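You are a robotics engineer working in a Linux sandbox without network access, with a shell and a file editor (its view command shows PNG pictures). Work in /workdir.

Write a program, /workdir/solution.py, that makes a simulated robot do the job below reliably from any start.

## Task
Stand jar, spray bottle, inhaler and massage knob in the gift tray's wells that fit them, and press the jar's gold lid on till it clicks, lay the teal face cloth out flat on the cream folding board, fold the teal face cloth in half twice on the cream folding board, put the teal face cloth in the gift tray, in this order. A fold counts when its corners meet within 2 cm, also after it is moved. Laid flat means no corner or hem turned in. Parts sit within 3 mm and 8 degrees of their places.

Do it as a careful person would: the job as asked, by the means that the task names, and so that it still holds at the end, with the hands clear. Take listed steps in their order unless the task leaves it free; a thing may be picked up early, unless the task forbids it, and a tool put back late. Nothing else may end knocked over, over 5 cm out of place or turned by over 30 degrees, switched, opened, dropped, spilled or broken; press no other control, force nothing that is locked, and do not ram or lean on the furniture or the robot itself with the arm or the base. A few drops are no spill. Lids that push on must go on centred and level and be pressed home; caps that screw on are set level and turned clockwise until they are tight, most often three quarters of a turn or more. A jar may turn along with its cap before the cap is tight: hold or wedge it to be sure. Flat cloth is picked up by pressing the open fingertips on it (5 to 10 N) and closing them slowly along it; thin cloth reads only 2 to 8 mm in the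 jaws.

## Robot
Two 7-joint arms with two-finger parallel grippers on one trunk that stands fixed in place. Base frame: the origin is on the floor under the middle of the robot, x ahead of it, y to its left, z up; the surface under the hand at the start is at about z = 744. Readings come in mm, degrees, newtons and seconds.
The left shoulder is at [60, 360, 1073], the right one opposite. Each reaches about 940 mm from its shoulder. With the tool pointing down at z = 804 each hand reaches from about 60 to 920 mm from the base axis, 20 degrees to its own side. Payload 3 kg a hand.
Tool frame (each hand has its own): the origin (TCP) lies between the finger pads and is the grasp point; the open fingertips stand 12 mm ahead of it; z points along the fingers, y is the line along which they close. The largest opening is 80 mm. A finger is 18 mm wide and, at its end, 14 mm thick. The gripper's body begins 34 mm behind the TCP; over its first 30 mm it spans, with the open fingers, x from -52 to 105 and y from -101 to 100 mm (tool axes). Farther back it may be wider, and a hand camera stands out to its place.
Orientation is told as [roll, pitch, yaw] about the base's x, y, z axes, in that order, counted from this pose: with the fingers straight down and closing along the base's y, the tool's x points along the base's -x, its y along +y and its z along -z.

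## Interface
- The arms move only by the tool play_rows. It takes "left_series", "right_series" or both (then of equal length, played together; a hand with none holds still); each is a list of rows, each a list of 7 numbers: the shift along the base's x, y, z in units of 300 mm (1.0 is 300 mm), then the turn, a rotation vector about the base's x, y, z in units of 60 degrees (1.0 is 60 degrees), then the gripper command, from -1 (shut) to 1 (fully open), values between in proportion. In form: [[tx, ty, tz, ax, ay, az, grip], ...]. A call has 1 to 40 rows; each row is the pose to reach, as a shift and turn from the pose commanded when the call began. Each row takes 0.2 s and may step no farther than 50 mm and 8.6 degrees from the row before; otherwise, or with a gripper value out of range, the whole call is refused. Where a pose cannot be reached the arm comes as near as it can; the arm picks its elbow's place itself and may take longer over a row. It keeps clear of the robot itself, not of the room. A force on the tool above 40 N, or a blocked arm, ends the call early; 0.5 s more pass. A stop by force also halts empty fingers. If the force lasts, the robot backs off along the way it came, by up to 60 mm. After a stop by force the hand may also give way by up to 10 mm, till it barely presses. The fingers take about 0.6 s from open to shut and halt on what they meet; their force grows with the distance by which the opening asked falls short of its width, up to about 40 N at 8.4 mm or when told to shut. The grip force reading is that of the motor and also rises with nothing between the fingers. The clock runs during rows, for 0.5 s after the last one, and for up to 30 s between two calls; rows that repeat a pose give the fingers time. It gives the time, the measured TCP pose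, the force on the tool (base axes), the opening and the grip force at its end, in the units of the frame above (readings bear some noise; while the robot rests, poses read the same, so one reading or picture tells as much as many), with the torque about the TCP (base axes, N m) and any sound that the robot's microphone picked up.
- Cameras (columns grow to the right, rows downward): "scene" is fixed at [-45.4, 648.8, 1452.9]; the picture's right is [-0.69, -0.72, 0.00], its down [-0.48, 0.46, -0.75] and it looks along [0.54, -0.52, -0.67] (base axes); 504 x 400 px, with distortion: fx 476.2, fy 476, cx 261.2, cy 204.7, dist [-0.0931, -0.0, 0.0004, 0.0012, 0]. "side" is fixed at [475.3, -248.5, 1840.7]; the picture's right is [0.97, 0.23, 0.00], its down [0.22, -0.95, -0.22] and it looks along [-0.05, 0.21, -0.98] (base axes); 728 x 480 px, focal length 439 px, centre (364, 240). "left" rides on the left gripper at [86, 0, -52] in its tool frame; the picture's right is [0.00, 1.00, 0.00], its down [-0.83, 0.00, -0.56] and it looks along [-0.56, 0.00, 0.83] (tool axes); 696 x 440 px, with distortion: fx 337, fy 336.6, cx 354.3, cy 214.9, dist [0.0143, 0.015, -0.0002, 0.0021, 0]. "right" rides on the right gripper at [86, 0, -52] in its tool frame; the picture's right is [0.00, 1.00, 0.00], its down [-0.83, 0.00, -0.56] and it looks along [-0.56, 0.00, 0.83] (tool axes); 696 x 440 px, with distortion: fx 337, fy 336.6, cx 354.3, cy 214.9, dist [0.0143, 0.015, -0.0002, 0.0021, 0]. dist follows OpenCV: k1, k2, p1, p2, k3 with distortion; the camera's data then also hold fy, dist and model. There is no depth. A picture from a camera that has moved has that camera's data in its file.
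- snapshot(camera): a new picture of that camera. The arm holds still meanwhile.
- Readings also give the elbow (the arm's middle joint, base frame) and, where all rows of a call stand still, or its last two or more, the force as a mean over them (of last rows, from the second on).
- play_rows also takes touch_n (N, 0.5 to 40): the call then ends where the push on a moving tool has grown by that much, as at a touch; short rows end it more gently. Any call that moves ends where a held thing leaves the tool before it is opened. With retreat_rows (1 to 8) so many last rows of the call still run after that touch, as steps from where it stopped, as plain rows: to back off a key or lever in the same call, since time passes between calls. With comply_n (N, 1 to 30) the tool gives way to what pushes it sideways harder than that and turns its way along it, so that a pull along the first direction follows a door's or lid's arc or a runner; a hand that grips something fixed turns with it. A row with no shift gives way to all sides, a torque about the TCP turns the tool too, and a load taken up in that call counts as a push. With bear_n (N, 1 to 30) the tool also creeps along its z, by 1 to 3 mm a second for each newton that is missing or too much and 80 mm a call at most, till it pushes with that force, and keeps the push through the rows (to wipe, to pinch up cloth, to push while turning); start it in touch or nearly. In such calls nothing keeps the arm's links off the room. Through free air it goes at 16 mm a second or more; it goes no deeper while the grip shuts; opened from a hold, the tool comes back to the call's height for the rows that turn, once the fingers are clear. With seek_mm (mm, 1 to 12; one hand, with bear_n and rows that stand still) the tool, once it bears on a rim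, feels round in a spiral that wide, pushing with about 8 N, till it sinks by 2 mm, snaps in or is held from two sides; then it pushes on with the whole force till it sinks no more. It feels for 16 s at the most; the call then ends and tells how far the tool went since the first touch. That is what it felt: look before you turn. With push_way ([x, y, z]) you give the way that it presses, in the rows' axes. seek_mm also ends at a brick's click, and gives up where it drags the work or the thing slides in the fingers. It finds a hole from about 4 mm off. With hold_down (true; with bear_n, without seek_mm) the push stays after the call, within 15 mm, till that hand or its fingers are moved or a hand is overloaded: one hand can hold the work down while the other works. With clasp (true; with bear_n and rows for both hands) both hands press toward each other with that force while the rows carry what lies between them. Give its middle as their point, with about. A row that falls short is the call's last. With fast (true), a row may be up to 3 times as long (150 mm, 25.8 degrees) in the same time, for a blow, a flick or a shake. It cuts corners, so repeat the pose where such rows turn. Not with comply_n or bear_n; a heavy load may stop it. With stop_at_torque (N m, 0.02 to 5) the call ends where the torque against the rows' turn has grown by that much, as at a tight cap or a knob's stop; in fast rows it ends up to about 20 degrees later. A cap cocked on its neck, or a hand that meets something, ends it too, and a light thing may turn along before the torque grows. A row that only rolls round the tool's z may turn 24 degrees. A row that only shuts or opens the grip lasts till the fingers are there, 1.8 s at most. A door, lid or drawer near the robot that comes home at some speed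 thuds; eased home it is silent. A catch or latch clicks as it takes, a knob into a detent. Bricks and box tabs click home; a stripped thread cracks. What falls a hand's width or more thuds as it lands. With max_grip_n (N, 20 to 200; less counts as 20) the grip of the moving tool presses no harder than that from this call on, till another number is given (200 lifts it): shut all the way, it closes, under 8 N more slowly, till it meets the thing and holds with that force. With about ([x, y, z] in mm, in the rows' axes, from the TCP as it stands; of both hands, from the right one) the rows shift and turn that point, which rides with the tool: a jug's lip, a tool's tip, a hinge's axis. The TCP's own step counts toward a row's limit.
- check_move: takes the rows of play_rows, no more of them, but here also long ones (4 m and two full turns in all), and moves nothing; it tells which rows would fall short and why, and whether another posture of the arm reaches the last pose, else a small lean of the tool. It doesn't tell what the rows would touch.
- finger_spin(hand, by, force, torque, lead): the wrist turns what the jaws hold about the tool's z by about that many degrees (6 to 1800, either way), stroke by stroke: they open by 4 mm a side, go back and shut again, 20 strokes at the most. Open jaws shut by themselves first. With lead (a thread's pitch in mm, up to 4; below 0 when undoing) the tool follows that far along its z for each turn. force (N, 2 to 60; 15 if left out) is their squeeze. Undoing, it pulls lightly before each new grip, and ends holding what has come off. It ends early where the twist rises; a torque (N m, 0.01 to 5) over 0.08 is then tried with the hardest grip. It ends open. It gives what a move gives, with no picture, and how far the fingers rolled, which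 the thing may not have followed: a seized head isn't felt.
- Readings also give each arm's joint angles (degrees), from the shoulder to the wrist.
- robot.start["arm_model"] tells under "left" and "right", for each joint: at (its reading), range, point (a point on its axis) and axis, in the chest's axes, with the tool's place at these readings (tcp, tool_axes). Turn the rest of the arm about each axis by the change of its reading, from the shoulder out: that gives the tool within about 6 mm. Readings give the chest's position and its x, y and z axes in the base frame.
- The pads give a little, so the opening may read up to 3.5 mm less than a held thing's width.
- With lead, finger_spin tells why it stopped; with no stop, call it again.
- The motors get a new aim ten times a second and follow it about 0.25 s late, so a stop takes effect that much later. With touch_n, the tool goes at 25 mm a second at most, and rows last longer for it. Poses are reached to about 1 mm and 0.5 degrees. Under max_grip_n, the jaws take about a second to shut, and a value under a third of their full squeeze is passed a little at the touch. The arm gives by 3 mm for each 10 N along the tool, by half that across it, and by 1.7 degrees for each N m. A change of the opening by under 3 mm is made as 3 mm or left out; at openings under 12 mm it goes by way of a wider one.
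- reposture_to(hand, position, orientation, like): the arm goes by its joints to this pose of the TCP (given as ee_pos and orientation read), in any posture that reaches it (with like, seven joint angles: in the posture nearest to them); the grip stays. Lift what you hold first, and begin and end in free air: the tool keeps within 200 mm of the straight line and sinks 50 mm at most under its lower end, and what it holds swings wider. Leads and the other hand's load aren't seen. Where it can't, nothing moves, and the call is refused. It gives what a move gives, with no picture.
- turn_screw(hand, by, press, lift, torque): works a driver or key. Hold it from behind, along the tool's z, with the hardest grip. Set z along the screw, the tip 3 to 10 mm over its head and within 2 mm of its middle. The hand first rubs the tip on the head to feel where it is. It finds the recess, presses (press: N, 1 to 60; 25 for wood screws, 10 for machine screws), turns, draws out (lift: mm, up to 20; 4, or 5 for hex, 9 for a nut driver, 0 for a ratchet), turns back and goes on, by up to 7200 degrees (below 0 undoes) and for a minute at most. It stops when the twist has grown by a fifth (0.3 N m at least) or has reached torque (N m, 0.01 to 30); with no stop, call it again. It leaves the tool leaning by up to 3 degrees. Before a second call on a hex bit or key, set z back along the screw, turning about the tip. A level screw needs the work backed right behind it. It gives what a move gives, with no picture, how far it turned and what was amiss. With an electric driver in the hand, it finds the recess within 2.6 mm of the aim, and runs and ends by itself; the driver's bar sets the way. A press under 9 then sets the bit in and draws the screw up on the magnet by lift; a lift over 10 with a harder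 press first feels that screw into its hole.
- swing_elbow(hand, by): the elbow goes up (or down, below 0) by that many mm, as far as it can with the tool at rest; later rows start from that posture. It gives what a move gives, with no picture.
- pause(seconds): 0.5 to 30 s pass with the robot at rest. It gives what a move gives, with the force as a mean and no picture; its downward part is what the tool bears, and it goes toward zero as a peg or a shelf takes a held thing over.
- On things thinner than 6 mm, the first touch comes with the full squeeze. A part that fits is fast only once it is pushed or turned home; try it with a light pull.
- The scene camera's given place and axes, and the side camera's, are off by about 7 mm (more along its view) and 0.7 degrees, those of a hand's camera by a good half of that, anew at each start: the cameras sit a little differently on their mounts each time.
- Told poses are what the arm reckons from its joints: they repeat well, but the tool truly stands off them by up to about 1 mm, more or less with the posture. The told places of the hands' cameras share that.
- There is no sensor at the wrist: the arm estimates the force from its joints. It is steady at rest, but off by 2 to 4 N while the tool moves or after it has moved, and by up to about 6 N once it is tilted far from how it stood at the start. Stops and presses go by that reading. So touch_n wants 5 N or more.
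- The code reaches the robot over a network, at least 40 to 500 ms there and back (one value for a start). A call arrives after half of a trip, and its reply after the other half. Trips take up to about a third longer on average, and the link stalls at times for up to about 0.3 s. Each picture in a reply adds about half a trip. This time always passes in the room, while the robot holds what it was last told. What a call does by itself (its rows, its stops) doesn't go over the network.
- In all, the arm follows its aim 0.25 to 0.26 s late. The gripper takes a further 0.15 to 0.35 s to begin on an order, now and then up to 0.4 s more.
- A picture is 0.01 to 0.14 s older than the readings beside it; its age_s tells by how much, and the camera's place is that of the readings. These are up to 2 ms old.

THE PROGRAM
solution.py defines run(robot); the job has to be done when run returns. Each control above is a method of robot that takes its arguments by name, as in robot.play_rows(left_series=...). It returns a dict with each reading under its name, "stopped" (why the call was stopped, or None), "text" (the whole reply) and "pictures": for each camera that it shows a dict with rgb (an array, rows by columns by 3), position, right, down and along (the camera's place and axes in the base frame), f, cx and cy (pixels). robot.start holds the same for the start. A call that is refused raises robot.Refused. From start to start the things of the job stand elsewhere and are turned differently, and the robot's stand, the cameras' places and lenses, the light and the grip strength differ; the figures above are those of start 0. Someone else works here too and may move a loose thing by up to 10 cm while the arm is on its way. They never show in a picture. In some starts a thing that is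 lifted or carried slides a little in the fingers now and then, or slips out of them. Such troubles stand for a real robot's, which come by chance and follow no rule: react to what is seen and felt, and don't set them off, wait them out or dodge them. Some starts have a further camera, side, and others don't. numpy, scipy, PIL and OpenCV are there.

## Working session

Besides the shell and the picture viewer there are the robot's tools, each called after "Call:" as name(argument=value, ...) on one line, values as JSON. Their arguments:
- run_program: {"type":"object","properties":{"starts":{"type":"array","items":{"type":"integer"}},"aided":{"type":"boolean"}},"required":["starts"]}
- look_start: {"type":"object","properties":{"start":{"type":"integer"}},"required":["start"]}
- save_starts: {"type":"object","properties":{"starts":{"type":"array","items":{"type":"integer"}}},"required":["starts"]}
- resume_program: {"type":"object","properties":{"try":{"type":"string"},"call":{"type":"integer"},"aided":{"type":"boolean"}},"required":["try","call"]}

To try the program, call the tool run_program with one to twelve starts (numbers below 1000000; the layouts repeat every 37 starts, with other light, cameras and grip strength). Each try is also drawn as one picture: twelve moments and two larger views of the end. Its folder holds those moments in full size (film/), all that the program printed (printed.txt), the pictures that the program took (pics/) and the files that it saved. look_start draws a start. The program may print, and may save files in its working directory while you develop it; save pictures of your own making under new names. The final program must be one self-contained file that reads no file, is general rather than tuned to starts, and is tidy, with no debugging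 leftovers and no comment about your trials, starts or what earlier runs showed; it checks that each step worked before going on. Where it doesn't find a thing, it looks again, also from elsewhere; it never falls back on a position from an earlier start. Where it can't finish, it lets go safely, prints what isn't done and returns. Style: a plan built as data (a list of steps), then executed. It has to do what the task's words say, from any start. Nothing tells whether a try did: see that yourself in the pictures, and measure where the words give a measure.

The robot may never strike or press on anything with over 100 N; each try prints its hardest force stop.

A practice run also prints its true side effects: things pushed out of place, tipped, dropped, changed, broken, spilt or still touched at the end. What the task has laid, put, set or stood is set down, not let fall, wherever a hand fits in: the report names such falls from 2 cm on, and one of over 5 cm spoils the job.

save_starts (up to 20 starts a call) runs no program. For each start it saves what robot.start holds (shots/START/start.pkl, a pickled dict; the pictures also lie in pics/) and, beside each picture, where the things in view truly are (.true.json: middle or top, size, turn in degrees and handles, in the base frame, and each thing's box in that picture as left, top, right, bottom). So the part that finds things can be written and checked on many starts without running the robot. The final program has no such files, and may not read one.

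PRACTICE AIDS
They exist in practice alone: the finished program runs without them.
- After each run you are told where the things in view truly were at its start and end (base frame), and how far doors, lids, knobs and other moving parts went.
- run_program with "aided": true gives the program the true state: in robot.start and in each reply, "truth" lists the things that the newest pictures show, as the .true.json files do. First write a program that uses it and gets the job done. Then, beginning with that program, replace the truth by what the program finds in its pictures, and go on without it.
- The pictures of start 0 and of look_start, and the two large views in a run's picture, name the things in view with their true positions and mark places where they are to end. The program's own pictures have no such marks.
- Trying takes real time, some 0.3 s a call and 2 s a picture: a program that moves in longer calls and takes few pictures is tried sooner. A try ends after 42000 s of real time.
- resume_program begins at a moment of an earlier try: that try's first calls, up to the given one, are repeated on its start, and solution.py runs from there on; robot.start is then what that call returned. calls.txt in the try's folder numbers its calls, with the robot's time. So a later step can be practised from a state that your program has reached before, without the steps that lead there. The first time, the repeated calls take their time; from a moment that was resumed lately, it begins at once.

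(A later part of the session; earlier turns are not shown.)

```bash
cd /workdir; ls runs/048_start140; wc runs/048_start140/log.txt; cut -c1-220 runs/048_start140/log.txt | head -150
```

```text
calls.txt
film.png
log.txt
printed.txt
solution.py
v002.pkl
v003.pkl
v006.pkl
v008.pkl
v011.pkl
v013.pkl
v015.pkl
v017.pkl
v021.pkl
v023.pkl
v028.pkl
v031.pkl
v033.pkl
v037.pkl
v039.pkl
v044.pkl
v047.pkl
v049.pkl
v053.pkl
v055.pkl
v058.pkl
v064.pkl
v067.pkl
v069.pkl
v073.pkl
v075.pkl
v080.pkl
v083.pkl
v085.pkl
v089.pkl
v091.pkl
v097.pkl
v100.pkl
v103.pkl
v110.pkl
v113.pkl
v115.pkl
v117.pkl
v119.pkl
v133.pkl
v135.pkl
v137.pkl
v151.pkl
v153.pkl
v155.pkl
v169.pkl
v171.pkl
v173.pkl
v187.pkl
v189.pkl
v191.pkl
v205.pkl
v207.pkl
v209.pkl
v223.pkl
v225.pkl
v227.pkl
v241.pkl
v243.pkl
v245.pkl
v259.pkl
v261.pkl
v264.pkl
v266.pkl
v281.pkl
v283.pkl
v285.pkl
v299.pkl
v301.pkl
v303.pkl
v317.pkl
v319.pkl
v321.pkl
v335.pkl
v337.pkl
v350.pkl
v352.pkl
v354.pkl
v368.pkl
v370.pkl
v372.pkl
v386.pkl
v388.pkl
v390.pkl
v407.pkl
v409.pkl
v414.pkl
v428.pkl
v430.pkl
v433.pkl
v447.pkl
v449.pkl
v451.pkl
v465.pkl
v467.pkl
v469.pkl
v483.pkl
v485.pkl
v487.pkl
v501.pkl
v503.pkl
v505.pkl
v519.pkl
v521.pkl
v523.pkl
v537.pkl
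v539.pkl
v541.pkl
v555.pkl
v557.pkl
v559.pkl
v573.pkl
v575.pkl
v577.pkl
v589.pkl
v592.pkl
v598.pkl
  1043  21090 121376 runs/048_start140/log.txt
> survey
#1 [1.8 +6s] 5  L [479.9, 399.9, 1130.2] [-0.2, 11.8, 0.1] w79.9 g0.1 F[1.0, -0.5, 1.8] J[-4, -17, -1, 126, -1, 83, -4] R [479.7, -100.2, 1130.2] [0.0, 11.6, 0.0] w79.9 g0.0 F[2.8, -1.3, -0.4] J[26, -5, 3, 114, 6, 81, 28
#2 look left ([[573.0, 428.0, 743.0], [551.0, 347.0, 743.0], [445.0, 246.0, 755.0], [506.0, 463.0, 761.0]], 0.3, 805.0)
#3 look right ([[573.0, 428.0, 743.0], [551.0, 347.0, 743.0], [445.0, 246.0, 755.0], [506.0, 463.0, 761.0]], 0.3, 805.0)
#4 [5.9 +8s] 8  L [329.8, 560.3, 1099.2] [0.2, 0.2, 0.1] w79.9 g0.1 F[0.9, -0.7, 1.6] J[-16, -42, -18, 151, -13, 70, -25] 
#5 [8.5 +8s] 8  R [606.0, 66.0, 993.0] [0.0, 22.6, 0.0] w79.9 g0.0 F[2.7, -0.6, -0.5] J[30, 45, 6, 61, 8, 92, 35] 
#6 look right ([[573.0, 428.0, 743.0], [551.0, 347.0, 743.0], [445.0, 246.0, 755.0], [506.0, 463.0, 761.0]], 0.3, 805.0)
#7 [12.5 +11s] 11  R [594.8, 95.8, 933.4] [0.2, 21.8, 54.7] w79.9 g0.0 F[3.1, -3.4, -1.7] J[37, 54, 9, 53, -11, 95, -10] 
#8 look right ([[573.0, 428.0, 743.0], [551.0, 347.0, 743.0], [445.0, 246.0, 755.0], [506.0, 463.0, 761.0]], 0.3, 805.0)
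#9 [18.0 +14s] 18  R [329.8, -479.7, 1100.6] [0.0, -0.2, 0.4] w79.9 g0.0 F[2.9, 0.6, -1.2] J[-3, -51, -17, 156, -14, 74, -11] 
#10 [22.2 +11s] 16  L [605.1, 65.7, 993.7] [-0.3, 22.0, -0.1] w79.9 g0.0 F[-0.5, 0.5, 1.8] J[13, 29, 15, 88, 3, 83, 27] 
#11 look left ([[573.0, 428.0, 743.0], [551.0, 347.0, 743.0], [445.0, 246.0, 755.0], [506.0, 463.0, 761.0]], 0.3, 805.0)
#12 [26.1 +9s] 11  L [595.3, 36.0, 933.5] [0.0, 22.2, -55.2] w79.9 g0.0 F[1.0, -0.5, 1.3] J[18, 36, 19, 87, -18, 81, -12] 
#13 look left ([[573.0, 428.0, 743.0], [551.0, 347.0, 743.0], [445.0, 246.0, 755.0], [506.0, 463.0, 761.0]], 0.3, 805.0)
> note_tray View
< note_tray True
#14 [32.3 +14s] 12  L [526.0, 415.5, 1059.4] [-0.1, 21.8, 0.1] w79.9 g0.1 F[1.2, -1.3, 1.4] J[-8, 0, 2, 117, -2, 84, -5] 
#15 look left ([[573.0, 428.0, 743.0], [551.0, 347.0, 743.0], [445.0, 246.0, 755.0], [506.0, 463.0, 761.0]], 0.3, 805.0)
< survey True
> pack jar
> next_transfer jar
< next_transfer (jar, None, G(48,left,[ 10. -25.],w37/53))
> take jar G(48,left,[ 10. -25.],w37/53)
#16 [36.9 +11s] 10  L [757.6, 477.5, 823.5] [0.2, -24.7, 9.7] w52.9 g0.0 F[1.1, -0.2, 1.2] J[-9, 41, -1, 108, 1, 7, 0] 
#17 look left ([[573.0, 428.0, 743.0], [551.0, 347.0, 743.0], [445.0, 246.0, 755.0], [506.0, 463.0, 761.0]], 0.3, 805.0)
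#18 [39.3 +4s] 2  L [757.5, 478.6, 797.7] [-0.1, -25.3, 10.4] w52.9 g0.1 F[1.3, -0.2, 2.5] J[-9, 44, 0, 106, 1, 4, 0] 
#19 [40.8 +3s] 1 {'touch_n': 9} L [757.9, 478.8, 785.9] [0.4, -25.0, 9.6] w52.9 g0.0 F[0.5, 0.2, 2.0] J[-9, 46, -1, 106, 0, 4, 0] 
#20 [43.0 +7s] 1  L [757.7, 478.8, 786.0] [0.2, -25.0, 9.7] w37.3 g33.0 F[0.6, 1.0, 4.8] J[-9, 46, -1, 106, 1, 4, 0] 
#21 look left ([[573.0, 428.0, 743.0], [551.0, 347.0, 743.0], [445.0, 246.0, 755.0], [506.0, 463.0, 761.0]], 0.3, 805.0)
< take True
> put_in_well
> carry [ 526.8 -320.9  744. ] 70 ()
#22 [51.2 +27s] 31  L [526.2, -318.5, 859.0] [0.2, -24.9, -79.9] w37.3 g32.8 F[0.3, -2.1, -0.2] J[37, 59, 25, 71, -15, 31, -22] 
#23 look left ([[573.0, 428.0, 743.0], [551.0, 347.0, 743.0], [445.0, 246.0, 755.0], [506.0, 463.0, 761.0]], 0.3, 805.0)
inhand jar [-0.  0. -0.] 0.0
< carry View
> note_tray View jar
< note_tray True
> feel_in [ 527.3 -321.9  760.2] 16.20
#24 [53.5 +6s] 3  L [528.5, -320.0, 811.7] [-0.4, -25.1, -79.7] w37.3 g33.2 F[0.8, -1.3, 0.5] J[38, 65, 24, 68, -15, 29, -23] 
#25 [55.8 +13s] 2 {'touch_n': 6} L [527.9, -320.8, 790.3] [0.1, -24.9, -79.9] w37.3 g33.4 F[0.2, -1.5, 2.5] J[39, 68, 23, 66, -16, 28, -23] stopped in row 2 (left hand): the force on the tool changed by as much as was as
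depth [ 0.6 -0.7  0.3]
< feel_in True
#26 [57.3 +5s] 1  L [527.9, -320.8, 790.3] [0.1, -24.9, -79.9] w49.4 g0.2 F[0.1, -1.5, 2.4] J[39, 68, 23, 66, -16, 28, -23] 
#27 [58.6 +4s] 2  L [527.3, -320.4, 823.5] [0.1, -24.8, -79.9] w49.4 g0.1 F[0.3, -2.3, 2.2] J[38, 63, 24, 68, -15, 30, -22] 
< put_in_well None
> accept jar
#28 look left ([[573.0, 428.0, 743.0], [551.0, 347.0, 743.0], [445.0, 246.0, 755.0], [506.0, 463.0, 761.0]], 0.3, 805.0)
home jar [0.2 0.5 0. ] 0.92 0.71 False
#29 [60.6 +3s] 1  L [527.4, -320.3, 837.6] [0.1, -24.8, -79.9] w49.4 g0.0 F[-0.2, -1.3, 2.1] J[38, 62, 24, 69, -15, 30, -22] 
#30 [64.2 +8s] 13  L [451.5, -322.0, 945.2] [-0.2, -8.1, 0.2] w79.9 g0.0 F[-0.1, -0.8, 2.3] J[62, 51, -1, 61, -7, 64, 65] 
#31 look left ([[573.0, 428.0, 743.0], [551.0, 347.0, 743.0], [445.0, 246.0, 755.0], [506.0, 463.0, 761.0]], 0.3, 805.0)
home jar [0.1 2.2 0. ] 1.0 0.7 False
< accept True
< pack True
> pack spray bottle
> next_transfer spray bottle
< next_transfer (spray bottle, None, G(5,left,[ 10. -10.],w20/36))
> take spray bottle G(5,left,[ 10. -10.],w20/36)
#32 [71.1 +15s] 23  L [693.4, 501.3, 862.4] [0.3, -10.0, 9.7] w36.2 g0.1 F[2.5, -2.3, 1.2] J[-2, 30, -11, 113, 12, 28, -11] 
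#33 look left ([[573.0, 428.0, 743.0], [551.0, 347.0, 743.0], [445.0, 246.0, 755.0], [506.0, 463.0, 761.0]], 0.3, 805.0)
#34 [73.3 +4s] 2  L [691.0, 497.9, 838.4] [-0.1, -10.3, 9.7] w36.2 g0.0 F[0.5, 0.9, 1.4] J[-2, 33, -10, 113, 13, 25, -12] 
#35 [76.1 +5s] 3 {'touch_n': 9} L [691.2, 498.5, 793.5] [-0.3, -9.9, 10.3] w36.2 g0.1 F[-0.3, -1.2, 3.3] J[-4, 38, -8, 112, 14, 21, -12] 
#36 [77.7 +5s] 1  L [692.0, 498.2, 794.0] [-0.1, -9.8, 10.3] w19.2 g33.3 F[0.5, -1.9, 5.2] J[-3, 38, -8, 111, 14, 21, -12] 
#37 look left ([[573.0, 428.0, 743.0], [551.0, 347.0, 743.0], [445.0, 246.0, 755.0], [506.0, 463.0, 761.0]], 0.3, 805.0)
< take True
> put_in_well
> carry [ 533.1 -269.4  744. ] 70 ()
#38 [84.9 +35s] 27  L [532.4, -269.9, 867.3] [0.3, -9.9, -60.2] w19.2 g32.6 F[-0.8, -0.2, 2.1] J[48, 52, 7, 72, -6, 46, -4] 
#39 look left ([[573.0, 428.0, 743.0], [551.0, 347.0, 743.0], [445.0, 246.0, 755.0], [506.0, 463.0, 761.0]], 0.3, 805.0)
inhand spray bottle [-0.  0. -0.] -0.0
< carry View
> note_tray View spray bottle
< note_tray True
> feel_in [ 533.9 -267.5  760.2] 16.20
#40 [87.2 +9s] 3  L [533.9, -267.1, 819.5] [-0.3, -9.5, -60.0] w19.2 g33.1 F[-0.5, -1.5, 2.5] J[48, 57, 7, 70, -6, 44, -5] 
#41 [89.4 +10s] 2 {'touch_n': 6} L [534.7, -268.5, 798.3] [-0.2, -10.0, -60.0] w19.2 g32.8 F[1.2, -2.0, 3.6] J[48, 60, 7, 69, -7, 42, -5] stopped in row 2 (left hand): the force on the tool changed by as much as was aske
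depth [ 0.8 -0.9  0.3]
< feel_in True
#42 [91.0 +6s] 1  L [534.2, -268.1, 798.5] [-0.2, -10.0, -60.0] w32.1 g0.1 F[1.2, -1.8, 3.6] J[48, 60, 7, 69, -7, 42, -5] 
#43 [92.7 +5s] 3  L [533.6, -267.9, 863.8] [-0.2, -10.0, -60.0] w32.1 g0.1 F[1.1, -1.2, 2.2] J[47, 53, 8, 72, -6, 46, -4] 
< put_in_well None
> accept spray bottle
#44 look left ([[573.0, 428.0, 743.0], [551.0, 347.0, 743.0], [445.0, 246.0, 755.0], [506.0, 463.0, 761.0]], 0.3, 805.0)
home spray bottle [-0.  -0.7  0. ] 0.95 0.89 False
#45 [94.7 +3s] 1  L [533.9, -267.7, 873.6] [-0.2, -9.9, -60.0] w32.1 g0.1 F[0.4, -0.9, 2.1] J[47, 52, 8, 72, -6, 47, -4] 
#46 [98.2 +8s] 12  L [506.5, -268.1, 929.0] [0.2, 2.0, -0.2] w79.9 g0.0 F[0.3, -0.7, 2.1] J[55, 52, -2, 59, 3, 70, 53] 
#47 look left ([[573.0, 428.0, 743.0], [551.0, 347.0, 743.0], [445.0, 246.0, 755.0], [506.0, 463.0, 761.0]], 0.3, 805.0)
home spray bottle [-0.1  0.8  0. ] 0.96 0.82 False
< accept True
< pack True
> pack inhaler
> next_transfer inhaler
< next_transfer (inhaler, None, G(17,left,[  0. -32.],w17/33))
> take inhaler G(17,left,[  0. -32.],w17/33)
#48 [106.0 +21s] 29  L [762.2, 566.2, 850.8] [0.1, -32.1, 0.0] w32.9 g0.0 F[1.7, 0.4, 0.7] J[-28, 42, 14, 105, 18, 4, -38] 
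#49 look left ([[573.0, 428.0, 743.0], [551.0, 347.0, 743.0], [445.0, 246.0, 755.0], [506.0, 463.0, 761.0]], 0.3, 805.0)
#50 [108.4 +5s] 2  L [761.8, 564.5, 825.5] [0.1, -32.1, 0.0] w32.9 g0.0 F[1.6, -0.4, 1.6] J[-28, 45, 14, 104, 18, 2, -38] 
#51 [110.6 +6s] 2 {'touch_n': 9} L [762.6, 566.1, 793.6] [-0.3, -31.7, 0.2] w32.9 g0.1 F[2.6, 0.0, 1.5] J[-28, 49, 15, 101, 18, 1, -39] 
#52 [112.2 +6s] 1  L [762.4, 566.1, 793.5] [-0.3, -31.6, 0.2] w15.4 g32.4 F[2.6, -0.1, 1.5] J[-28, 49, 15, 101, 18, 1, -39] 
#53 look left ([[573.0, 428.0, 743.0], [551.0, 347.0, 743.0], [445.0, 246.0, 755.0], [506.0, 463.0, 761.0]], 0.3, 805.0)
< take True
> put_in_well
> carry [ 539.  -222.8  744. ] 70 ()
#54 [121.3 +49s] 37  L [538.0, -222.0, 867.7] [0.3, -31.8, -70.2] w15.4 g32.6 F[-0.4, 0.8, 2.7] J[38, 43, 15, 100, 14, 9, -37] 
#55 look left ([[573.0, 428.0, 743.0], [551.0, 347.0, 743.0], [445.0, 246.0, 755.0], [506.0, 463.0, 761.0]], 0.3, 805.0)
inhand inhaler [ 0. -0.  0.] 0.0
< carry View
> note_tray View inhaler
< note_tray True
> feel_in [ 539.3 -221.8  760.2] 16.20
#56 [123.7 +9s] 3  L [538.5, -220.8, 818.8] [-0.3, -31.8, -70.0] w15.4 g33.0 F[0.3, -0.5, 2.1] J[37, 49, 16, 98, 13, 6, -38] 
#57 [125.3 +9s] 2 {'touch_n': 6} L [538.9, -220.9, 813.3] [-0.3, -31.8, -70.0] w15.4 g32.6 F[0.1, 0.1, 1.0] J[37, 50, 16, 97, 13, 6, -38] stopped in row 1 (left hand): the force on the tool changed by as much as was aske
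depth [ 0.3 -0.5 15.8]
#58 look left ([[573.0, 428.0, 743.0], [551.0, 347.0, 743.0], [445.0, 246.0, 755.0], [506.0, 463.0, 761.0]], 0.3, 805.0)
inhand inhaler [ 0. -0.  0.] 0.0
#59 [127.5 +7s] 1  L [538.6, -220.8, 818.9] [-0.4, -31.7, -70.0] w15.4 g32.8 F[0.0, 0.4, 0.7] J[37, 49, 16, 98, 13, 6, -38] 
#60 [128.6 +5s] 1  L [538.9, -222.7, 819.5] [0.2, -31.6, -70.2] w15.4 g33.3 F[-0.5, 0.0, 0.6] J[38, 49, 15, 97, 13, 6, -38] 
#61 [130.9 +11s] 2 {'touch_n': 6} L [539.6, -223.1, 797.4] [0.2, -31.6, -70.3] w15.4 g32.7 F[-0.3, -0.6, 2.4] J[38, 52, 16, 96, 12, 5, -38] stopped in row 2 (left hand): the force on the tool changed by as much as was as
depth [ 1.3 -2.4 -0.1]
< feel_in True
#62 [132.5 +8s] 1  L [539.6, -223.1, 797.3] [0.2, -31.6, -70.3] w28.4 g0.0 F[-0.2, -0.8, 2.0] J[38, 52, 16, 96, 12, 5, -38] 
#63 [134.1 +4s] 3  L [539.5, -222.5, 852.2] [0.2, -31.6, -70.2] w28.4 g0.1 F[-1.3, -0.5, 2.2] J[37, 45, 15, 99, 12, 8, -36] 
< put_in_well None
> accept inhaler
#64 look left ([[573.0, 428.0, 743.0], [551.0, 347.0, 743.0], [445.0, 246.0, 755.0], [506.0, 463.0, 761.0]], 0.3, 805.0)
home inhaler [ 2.  -2.8  0. ] 0.98 1.0 False
#65 [135.9 +4s] 1  L [539.3, -222.8, 859.0] [0.2, -31.6, -70.2] w28.4 g0.0 F[-0.2, 0.1, 2.4] J[37, 44, 15, 99, 12, 9, -36] 
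#66 [139.9 +10s] 15  L [548.6, -221.3, 915.3] [-0.1, 12.0, 0.2] w79.9 g0.2 F[0.7, -0.6, 2.2] J[54, 58, -12, 51, 19, 81, 42] 
#67 look left ([[573.0, 428.0, 743.0], [551.0, 347.0, 743.0], [445.0, 246.0, 755.0], [506.0, 463.0, 761.0]], 0.3, 805.0)
home inhaler [0.4 0.6 0. ] 1.0 1.0 False
< accept True
< pack True
> pack massage knob
> next_transfer massage knob
< next_transfer (massage knob, None, G(1,left,[-20.   0.],w37/53))
> take massage knob G(1,left,[-20.   0.],w37/53)
#68 [145.4 +14s] 16  L [556.9, 329.9, 843.0] [-0.1, 0.2, -19.8] w52.9 g0.0 F[1.5, -1.6, 0.7] J[30, 17, -25, 137, 15, 28, -27] 
#69 look left ([[573.0, 428.0, 743.0], [551.0, 347.0, 743.0], [445.0, 246.0, 755.0], [506.0, 463.0, 761.0]], 0.3, 805.0)
#70 [147.6 +4s] 2  L [555.8, 331.4, 818.0] [0.4, 0.0, -20.3] w52.9 g0.0 F[0.6, 0.0, 1.7] J[30, 21, -24, 137, 20, 25, -31] 
#71 [149.7 +14s] 2 {'touch_n': 9} L [557.9, 330.6, 788.7] [-0.1, -0.1, -20.0] w52.9 g0.1 F[0.8, -0.2, 2.6] J[27, 26, -20, 136, 24, 22, -34] 
#72 [151.8 +26s] 1  L [557.7, 330.7, 788.7] [-0.1, -0.1, -20.0] w35.4 g33.1 F[0.8, -0.1, 2.6] J[27, 26, -20, 136, 24, 22, -34] 
#73 look left ([[574.0, 427.0, 743.0], [551.0, 346.0, 743.0], [445.0, 246.0, 755.0], [506.0, 463.0, 761.0]], 0.3, 805.0)
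< take True
> put_in_well
> carry [ 544.3 -178.1  744. ] 70 ()
#74 [158.0 +68s] 22  L [544.1, -177.7, 862.5] [0.0, -0.4, -50.1] w35.4 g32.9 F[0.4, -0.6, 1.1] J[56, 45, -10, 83, 9, 52, -7] 
#75 look left ([[634.0, 51.0, 747.0], [547.0, -158.0, 817.0], [457.0, -84.0, 757.0], [606.0, 66.0, 754.0]], 0.46, 851.0)
inhand massage knob [ 0.   0.  10.5] 0.0
< carry View
```

```bash
cd /workdir; sed -n 150,300p runs/048_start140/log.txt | sed -e 's/ J\[[^]]*\]//g' | cut -c1-200
```

```text
< carry View
> note_tray View massage knob
< note_tray True
> feel_in [ 543.7 -178.3  760.2] 16.20
#76 [160.2 +22s] 3  L [543.1, -178.0, 824.6] [-0.1, 0.0, -50.1] w35.6 g33.3 F[0.8, -1.3, 0.7] 
#77 [162.2 +29s] 2 {'touch_n': 6} L [543.1, -177.9, 799.6] [-0.1, 0.0, -50.1] w35.6 g32.4 F[0.2, -1.4, 1.6] 
depth [-0.4  0.1 -3.6]
< feel_in True
#78 [163.7 +20s] 1  L [543.2, -178.0, 799.9] [0.0, 0.0, -50.1] w48.6 g0.0 F[-0.1, -1.3, 1.6] 
#79 [165.3 +13s] 3  L [543.4, -177.7, 843.2] [-0.1, 0.0, -50.1] w48.6 g0.1 F[0.6, 0.7, 1.6] 
< put_in_well None
> accept massage knob
#80 look left ([[634.0, 51.0, 747.0], [548.0, -160.0, 762.0], [457.0, -85.0, 754.0], [606.0, 66.0, 754.0]], 0.48, 797.0)
home massage knob [-0.9 -0.8  0. ] 0.87 0.81 False
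#81 [167.4 +4s] 1  L [543.4, -177.6, 856.6] [0.0, 0.0, -50.1] w48.6 g0.0 F[0.9, 0.2, 1.1] 
#82 [170.6 +7s] 11  L [552.9, -178.7, 915.8] [0.0, 12.4, 0.2] w79.7 g0.1 F[-0.5, -1.0, 2.5] 
#83 look left ([[634.0, 51.0, 747.0], [548.0, -160.0, 762.0], [457.0, -85.0, 754.0], [606.0, 66.0, 754.0]], 0.48, 797.0)
home massage knob [-0.1  0.1  0. ] 1.0 0.99 False
< accept True
< pack True
> pack gold lid
> next_transfer gold lid
< next_transfer (gold lid, None, G(38,left,[-40. -18.],w44/60))
> take gold lid G(38,left,[-40. -18.],w44/60)
#84 [176.0 +11s] 17  L [646.0, 411.3, 800.6] [0.1, -18.2, -40.2] w59.7 g0.1 F[-0.7, -0.8, 2.8] 
#85 look left ([[634.0, 51.0, 747.0], [548.0, -160.0, 762.0], [457.0, -85.0, 754.0], [606.0, 66.0, 754.0]], 0.48, 797.0)
#86 [178.1 +3s] 2  L [646.0, 410.4, 776.1] [0.2, -18.2, -40.1] w59.7 g0.0 F[-0.3, -1.1, 2.4] 
#87 [179.7 +4s] 1 {'touch_n': 9} L [646.1, 411.8, 761.1] [-0.3, -18.1, -40.0] w59.7 g0.0 F[0.0, -1.6, 2.1] 
#88 [181.7 +6s] 1  L [646.0, 411.8, 761.2] [-0.3, -18.1, -40.0] w43.5 g32.7 F[0.1, -1.7, 2.3] 
#89 look left ([[634.0, 51.0, 747.0], [548.0, -160.0, 762.0], [457.0, -85.0, 754.0], [606.0, 66.0, 754.0]], 0.48, 797.0)
< take True
> put_lid_on
> carry [ 527.6 -319.3  774. ] 60 (jar)
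#90 [189.6 +29s] 30  L [527.2, -319.1, 854.9] [0.3, -18.0, -69.7] w43.5 g32.7 F[-0.2, 0.1, 2.0] 
#91 look left ([[634.0, 51.0, 747.0], [548.0, -160.0, 762.0], [457.0, -85.0, 754.0], [606.0, 66.0, 754.0]], 0.48, 797.0)
inhand gold lid [-0. -0.  0.] 0.0
< carry View
> seat_on_jar View
< seat_on_jar [ 528.5 -319.9  774. ]
> feel_in [ 528.5 -319.9  782. ] 10.00
#92 [191.9 +9s] 3  L [528.4, -319.0, 809.1] [-0.2, -18.1, -69.5] w43.5 g32.4 F[-0.8, -1.3, 2.5] 
#93 [193.8 +11s] 1 {'touch_n': 6} L [528.1, -319.0, 797.0] [-0.2, -18.1, -69.5] w43.5 g32.7 F[-0.1, -0.9, 2.3] stopped in row 1 (left hand): the force on the tool changed by as much as was asked; the 
depth [-0.1  0.1  3.8]
< feel_in True
#94 [196.0 +14s] 6 {'bear_n': 12, 'push_way': [0, 0, -1]} L [528.7, -319.8, 796.5] [-0.2, -18.4, -69.5] w43.5 g33.0 F[-1.1, 0.8, 11.7] 
#95 [197.9 +10s] 1  L [528.5, -319.8, 796.6] [-0.2, -18.4, -69.5] w56.4 g0.0 F[0.0, -0.5, 1.6] 
#96 [199.3 +3s] 2  L [528.1, -319.0, 824.6] [-0.4, -17.9, -70.0] w56.4 g0.0 F[0.7, -0.7, 1.5] 
< put_lid_on None
> accept gold lid
#97 look left ([[634.0, 51.0, 747.0], [548.0, -160.0, 762.0], [457.0, -85.0, 754.0], [606.0, 66.0, 754.0]], 0.48, 797.0)
home gold lid [ 1.1 -0.8  0. ] 0.72 0.94 False
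#98 [201.6 +5s] 1  L [527.7, -318.8, 845.4] [-0.3, -18.0, -70.0] w56.4 g0.1 F[0.5, -0.7, 0.9] 
#99 [205.3 +10s] 13  L [451.9, -319.4, 975.2] [0.2, -8.1, 0.1] w79.9 g0.0 F[1.2, -0.2, 2.1] 
#100 look left ([[634.0, 51.0, 747.0], [548.0, -160.0, 762.0], [457.0, -85.0, 754.0], [606.0, 66.0, 754.0]], 0.48, 797.0)
home gold lid [ 2.2 -1.3  0. ] 1.0 0.99 False
< accept True
< pack True
> press_lid
#101 [212.2 +17s] 24  L [330.2, 560.0, 1098.8] [-0.2, 0.0, 0.0] w79.9 g0.0 F[1.3, -1.2, 2.0] 
#102 [216.1 +9s] 14  R [527.2, -319.8, 847.0] [0.1, -0.1, 49.8] w59.9 g0.0 F[2.2, -2.0, -1.7] 
#103 look right ([[634.0, 51.0, 747.0], [548.0, -160.0, 762.0], [457.0, -85.0, 754.0], [606.0, 66.0, 754.0]], 0.48, 797.0)
lid seen [1.3 0.5 0. ]
#104 [218.4 +5s] 3  R [528.5, -318.0, 809.0] [-0.3, 0.1, 50.4] w0.0 g17.4 F[3.4, -1.8, -1.3] 
#105 [220.0 +6s] 1 {'touch_n': 8} R [528.3, -319.6, 803.8] [0.1, -0.1, 49.8] w0.0 g17.8 F[2.9, -2.6, 0.2] stopped in row 1 (right hand): the force on the tool changed by as much as was asked; the comm
#106 [222.5 +15s] 8 {'bear_n': 30, 'push_way': [0, 0, -1]} R [529.1, -319.0, 803.5] [0.1, -0.1, 49.8] w0.0 g17.2 F[-5.0, -3.9, 29.2] 
#107 [224.0 +9s] 3  R [526.5, -318.8, 838.7] [-0.2, 0.3, 50.4] w0.0 g17.9 F[3.4, -1.8, -1.9] 
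< press_lid True
> check_things
> see_tray
#108 [225.5 +5s] 1  R [527.5, -319.6, 859.8] [-0.2, 0.2, 50.4] w0.0 g17.8 F[1.9, -1.7, -0.9] 
#109 [228.3 +8s] 9  R [605.8, -253.2, 949.5] [-0.3, 22.0, -0.5] w79.9 g0.1 F[2.5, -1.7, 0.1] 
#110 look right ([[634.0, 51.0, 747.0], [548.0, -160.0, 762.0], [457.0, -85.0, 754.0], [606.0, 66.0, 754.0]], 0.48, 797.0)
> note_tray View
tray by things [ 633.8 -258.6   84.6] [-0.6  0.4 -0.2 -1.7  0.2 -1.   0.6  2.3]
< note_tray True
< see_tray View
home spray bottle [ 0.6 -0.6  0. ] 1.0 0.72 False
home inhaler [0.2 1.7 0. ] 1.0 1.0 False
home massage knob [-0.2  1.   0. ] 1.0 0.99 False
home gold lid [-0.6 -2.3  0. ] 1.0 0.66 False
< check_things True
> lay_flat
> see_cloth None
#111 [232.5 +10s] 12  R [330.2, -480.3, 1099.7] [0.5, 0.1, 0.3] w79.9 g0.1 F[1.8, 0.4, -1.5] 
#112 [235.9 +9s] 8  L [489.2, 379.0, 1114.0] [0.0, 22.0, 0.2] w79.9 g0.0 F[0.0, -1.3, 2.3] 
#113 look left ([[634.0, 51.0, 747.0], [548.0, -160.0, 762.0], [457.0, -85.0, 754.0], [606.0, 66.0, 754.0]], 0.48, 797.0)
#114 [241.6 +13s] 11  L [584.2, -9.5, 1113.6] [0.2, 22.0, -0.1] w79.9 g0.0 F[-0.4, -1.5, 0.9] 
#115 look left ([[634.0, 51.0, 747.0], [548.0, -160.0, 762.0], [457.0, -85.0, 754.0], [606.0, 66.0, 754.0]], 0.48, 797.0)
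< see_cloth Cloth(area 0.49 whole True [685.6  33. ]146/-124 [417.9 -58.5]60/-30 [549.4 117. ]-36/-126)
> handle H(296,l[541.2 105.6]-36 r[424.9 -46.4]-30 n7)
> pinch H(296,l[541.2 105.6]-36 r[424.9 -46.4]-30 n7)
#116 [252.6 +26s] 22  L [554.1, 95.4, 849.9] [3.9, 0.1, -125.8] w40.0 g0.0 F[0.7, -1.6, 1.9] 
#117 look left ([[634.0, 51.0, 747.0], [548.0, -160.0, 762.0], [457.0, -85.0, 754.0], [606.0, 66.0, 754.0]], 0.48, 797.0)
pinch error [ 0.5 -1. ]
#118 [257.3 +10s] 15  R [438.2, -54.2, 849.6] [-4.0, 0.1, 59.9] w40.0 g0.1 F[2.9, -2.3, -0.9] 
#119 look right ([[634.0, 51.0, 747.0], [548.0, -160.0, 762.0], [457.0, -85.0, 754.0], [606.0, 66.0, 754.0]], 0.48, 797.0)
pinch error [0.7 0.5]
#120 [259.5 +7s] 3  L [554.3, 95.3, 781.3] [4.0, -0.1, -126.4] w40.0 g0.1 F[-0.1, -2.4, 2.0] R [439.8, -54.5, 782.4] [-4.0, 0.1, 59.9] w40.0 g0.1 F[2.5, -0.4, -1.2] 
#121 [261.6 +29s] 2 {'touch_n': 5} L [555.9, 95.9, 762.3] [4.2, -0.1, -125.9] w40.2 g0.1 F[-0.7, -1.9, 4.8] stopped in row 2 (left hand): the force on the tool changed by as much as was asked; the com
#122 [263.8 +27s] 2 {'touch_n': 5} R [439.5, -54.0, 762.9] [-4.2, 0.0, 59.9] w40.2 g0.7 F[1.2, -0.6, 2.5] stopped in row 2 (right hand): the force on the tool changed by as much as was asked; the comm
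#123 [272.5 +130s] 7 {'bear_n': 6} L [556.0, 95.8, 763.3] [4.3, -0.1, -125.8] w7.3 g23.1 F[-1.1, 0.0, 5.9] R [440.9, -54.2, 762.5] [-4.2, -0.2, 60.2] w7.3 g7.9 F[3.7, 0.0, 6.5] 
< pinch True
#124 [276.6 +74s] 15  L [340.7, 225.3, 1048.5] [0.3, -0.1, -88.5] w6.5 g20.9 F[-0.6, -5.2, 0.9] R [340.3, -31.6, 1047.7] [0.3, 0.3, 97.5] w6.5 g6.5 F[2.3, 3.4, -2.2] 
#125 [278.5 +29s] 5  L [340.5, 225.4, 1049.8] [-0.4, 0.0, -88.6] w6.5 g20.4 F[-1.0, -6.0, 1.0] R [340.3, -32.2, 1050.6] [-0.1, -0.1, 97.0] w6.5 g5.8 F[2.4, 3.6, -2.2] 
#126 [282.7 +75s] 16  L [666.5, 224.1, 771.6] [-0.2, 0.2, -88.7] w6.5 g20.9 F[-0.6, -4.9, 2.7] R [665.3, -32.1, 770.3] [0.1, -0.2, 97.5] w6.8 g6.2 F[2.2, 2.1, -0.4] 
> release ['left', 'right'] 40.00
#127 [284.5 +31s] 1  L [666.9, 226.2, 770.1] [-0.2, 0.1, -88.7] w39.7 g0.1 F[0.5, -1.0, 1.6] R [665.9, -34.3, 769.3] [0.0, -0.2, 97.5] w39.7 g0.1 F[2.7, -1.1, -0.7] 
#128 [286.4 +22s] 5  L [666.8, 226.4, 860.2] [-0.2, 0.1, -88.7] w39.7 g0.1 F[0.5, -0.9, 1.4] R [665.8, -34.1, 859.1] [0.1, -0.2, 97.4] w39.7 g0.0 F[1.8, -1.7, -2.3] 
< release None
< handle True
> see_cloth [549.4  96.5]
#129 [287.7 +4s] 1  R [665.7, -34.0, 871.9] [0.0, -0.2, 97.5] w39.7 g0.1 F[3.4, -2.0, -1.5] 
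#130 [292.1 +11s] 16  R [330.5, -480.1, 1099.5] [0.0, 0.1, 0.2] w79.7 g0.0 F[2.5, -0.4, -0.9] 
#131 [293.7 +3s] 3  L [667.1, 225.7, 909.9] [-0.1, 0.0, -88.7] w39.7 g0.0 F[2.0, -2.9, 1.0] 
#132 [297.7 +9s] 15  L [570.7, 96.8, 1113.9] [0.0, 22.2, -0.1] w79.7 g0.0 F[0.4, -1.5, 0.8] 
#133 look left ([[555.0, 273.0, 744.0], [425.0, 38.0, 777.0], [673.0, -72.0, 747.0], [649.0, 208.0, 747.0]], 0.83, 787.0)
< see_cloth Cloth(area 0.85 whole True [673.3 -73.3]156/66 [717.4 230.3]167/-103 [537.7 294.6]-27/-117)
> handle H(363,l[714.1 229.4]-145 r[678.9 -60.5]156 n7)
> pinch H(363,l[714.1 229.4]-145 r[678.9 -60.5]156 n7)
#134 [307.5 +23s] 14  L [700.1, 219.6, 851.4] [-4.1, -21.8, -53.4] w39.7 g0.1 F[-0.5, 0.0, 2.0] 
#135 look left ([[555.0, 273.0, 744.0], [425.0, 38.0, 777.0], [673.0, -72.0, 747.0], [649.0, 208.0, 747.0]], 0.83, 787.0)
pinch error [-2.5 -4.6]
#136 [312.7 +10s] 17  R [664.2, -53.9, 850.1] [4.2, 0.1, 66.0] w39.7 g0.0 F[1.9, -0.9, -0.3] 
#137 look right ([[555.0, 273.0, 744.0], [425.0, 38.0, 777.0], [673.0, -72.0, 747.0], [649.0, 208.0, 747.0]], 0.83, 787.0)
pinch error [-1.4  0.5]
#138 [315.0 +4s] 3  L [697.4, 217.7, 784.6] [-4.7, -22.2, -53.3] w39.7 g0.1 F[-2.0, -2.1, 2.2] R [662.6, -54.0, 781.2] [4.2, 0.2, 66.5] w39.7 g0.0 F[2.3, -0.9, -0.8] 
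#139 [317.2 +18s] 2 {'touch_n': 5} L [697.5, 217.3, 764.2] [-4.4, -22.2, -53.5] w39.7 g0.1 F[-1.1, -2.2, 4.2] stopped in row 2 (left hand): the force on the tool changed by as much as was asked; the c
#140 [319.5 +25s] 2 {'touch_n': 5} R [663.4, -53.7, 759.2] [4.2, 0.1, 66.5] w39.7 g0.1 F[2.5, 0.1, 1.2] stopped in row 2 (right hand): the force on the tool changed by as much as was asked; the comman
#141 [328.0 +95s] 7 {'bear_n': 6} L [697.7, 216.0, 763.8] [-4.5, -22.4, -53.6] w8.4 g9.3 F[-0.6, -1.6, 8.4] R [663.2, -52.7, 759.5] [4.2, -0.3, 66.1] w8.6 g11.9 F[2.2, 0.5, 5.8] 
< pinch True
#142 [332.8 +56s] 19  L [341.4, 226.8, 1047.2] [0.3, 0.2, -47.9] w7.8 g7.8 F[0.7, -0.7, 0.2] R [340.7, -32.9, 1045.9] [-0.2, 0.5, 73.4] w6.8 g6.4 F[2.2, -1.0, -2.7] 
#143 [334.7 +19s] 5  L [341.3, 224.7, 1050.5] [-0.3, 0.2, -47.9] w7.8 g7.8 F[1.4, -0.1, -0.5] R [341.6, -32.8, 1050.2] [0.0, -0.2, 73.4] w6.8 g6.0 F[2.4, -0.6, -2.7] 
#144 [339.1 +47s] 16  L [665.5, 225.9, 769.7] [0.0, -0.2, -48.4] w7.8 g7.7 F[0.8, -0.6, 0.8] R [665.3, -33.2, 769.3] [0.3, 0.0, 72.9] w6.8 g6.0 F[1.1, -1.8, -0.9] 
> release ['left', 'right'] 40.00
#145 [340.7 +16s] 1  L [665.4, 225.7, 770.0] [0.1, -0.3, -48.4] w39.7 g0.1 F[1.0, -0.6, 0.8] R [665.1, -33.0, 769.4] [0.2, -0.1, 72.9] w39.7 g0.0 F[1.1, -1.8, -0.7] 
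#146 [342.6 +16s] 5  L [665.5, 225.4, 860.1] [0.1, -0.3, -48.4] w39.7 g0.0 F[-0.1, -1.2, 2.1] R [665.0, -32.9, 859.5] [0.2, -0.1, 73.0] w39.7 g0.0 F[3.0, -1.4, -1.8] 
< release None
< handle True
> see_cloth [549.4  96.5]
#147 [343.9 +3s] 1  R [665.3, -33.0, 872.1] [0.2, -0.1, 72.9] w39.7 g0.1 F[3.2, -1.8, -1.1] 
#148 [348.1 +9s] 16  R [329.8, -479.1, 1099.6] [0.0, -0.2, 0.4] w79.9 g0.0 F[1.8, -0.1, -1.1] 
#149 [350.1 +5s] 5  L [665.4, 224.7, 1006.0] [0.2, -0.2, -48.4] w39.7 g0.1 F[-0.3, -1.0, 1.5] 
#150 [353.0 +8s] 9  L [570.2, 96.9, 1113.7] [0.0, 21.8, 0.0] w79.9 g0.0 F[0.7, -1.7, 2.1] 
#151 look left ([[468.0, 297.0, 743.0], [429.0, 28.0, 778.0], [691.0, -48.0, 747.0], [630.0, 227.0, 747.0]], 0.83, 786.0)
< see_cloth Cloth(area 0.85 whole True [692.2 -50. ]-178/92 [467.3 293.1]-11/-101 [695.2 247.2]166/-104)
> handle H(127,l[691.8 233.6]166 r[691.6 -36. ]-178 n7)
> pinch H(127,l[691.8 233.6]166 r[691.6 -36. ]-178 n7)
#152 [363.3 +20s] 17  L [676.4, 239.0, 849.2] [-4.1, 0.0, -104.4] w39.7 g0.0 F[0.3, -1.1, 2.6] 
#153 look left ([[468.0, 297.0, 743.0], [429.0, 28.0, 778.0], [691.0, -48.0, 747.0], [630.0, 227.0, 747.0]], 0.83, 786.0)
pinch error [-1.   0.5]
#154 [368.4 +11s] 17  R [675.5, -36.7, 850.5] [4.0, 0.2, 91.9] w39.7 g0.0 F[2.3, -1.0, -0.5] 
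```

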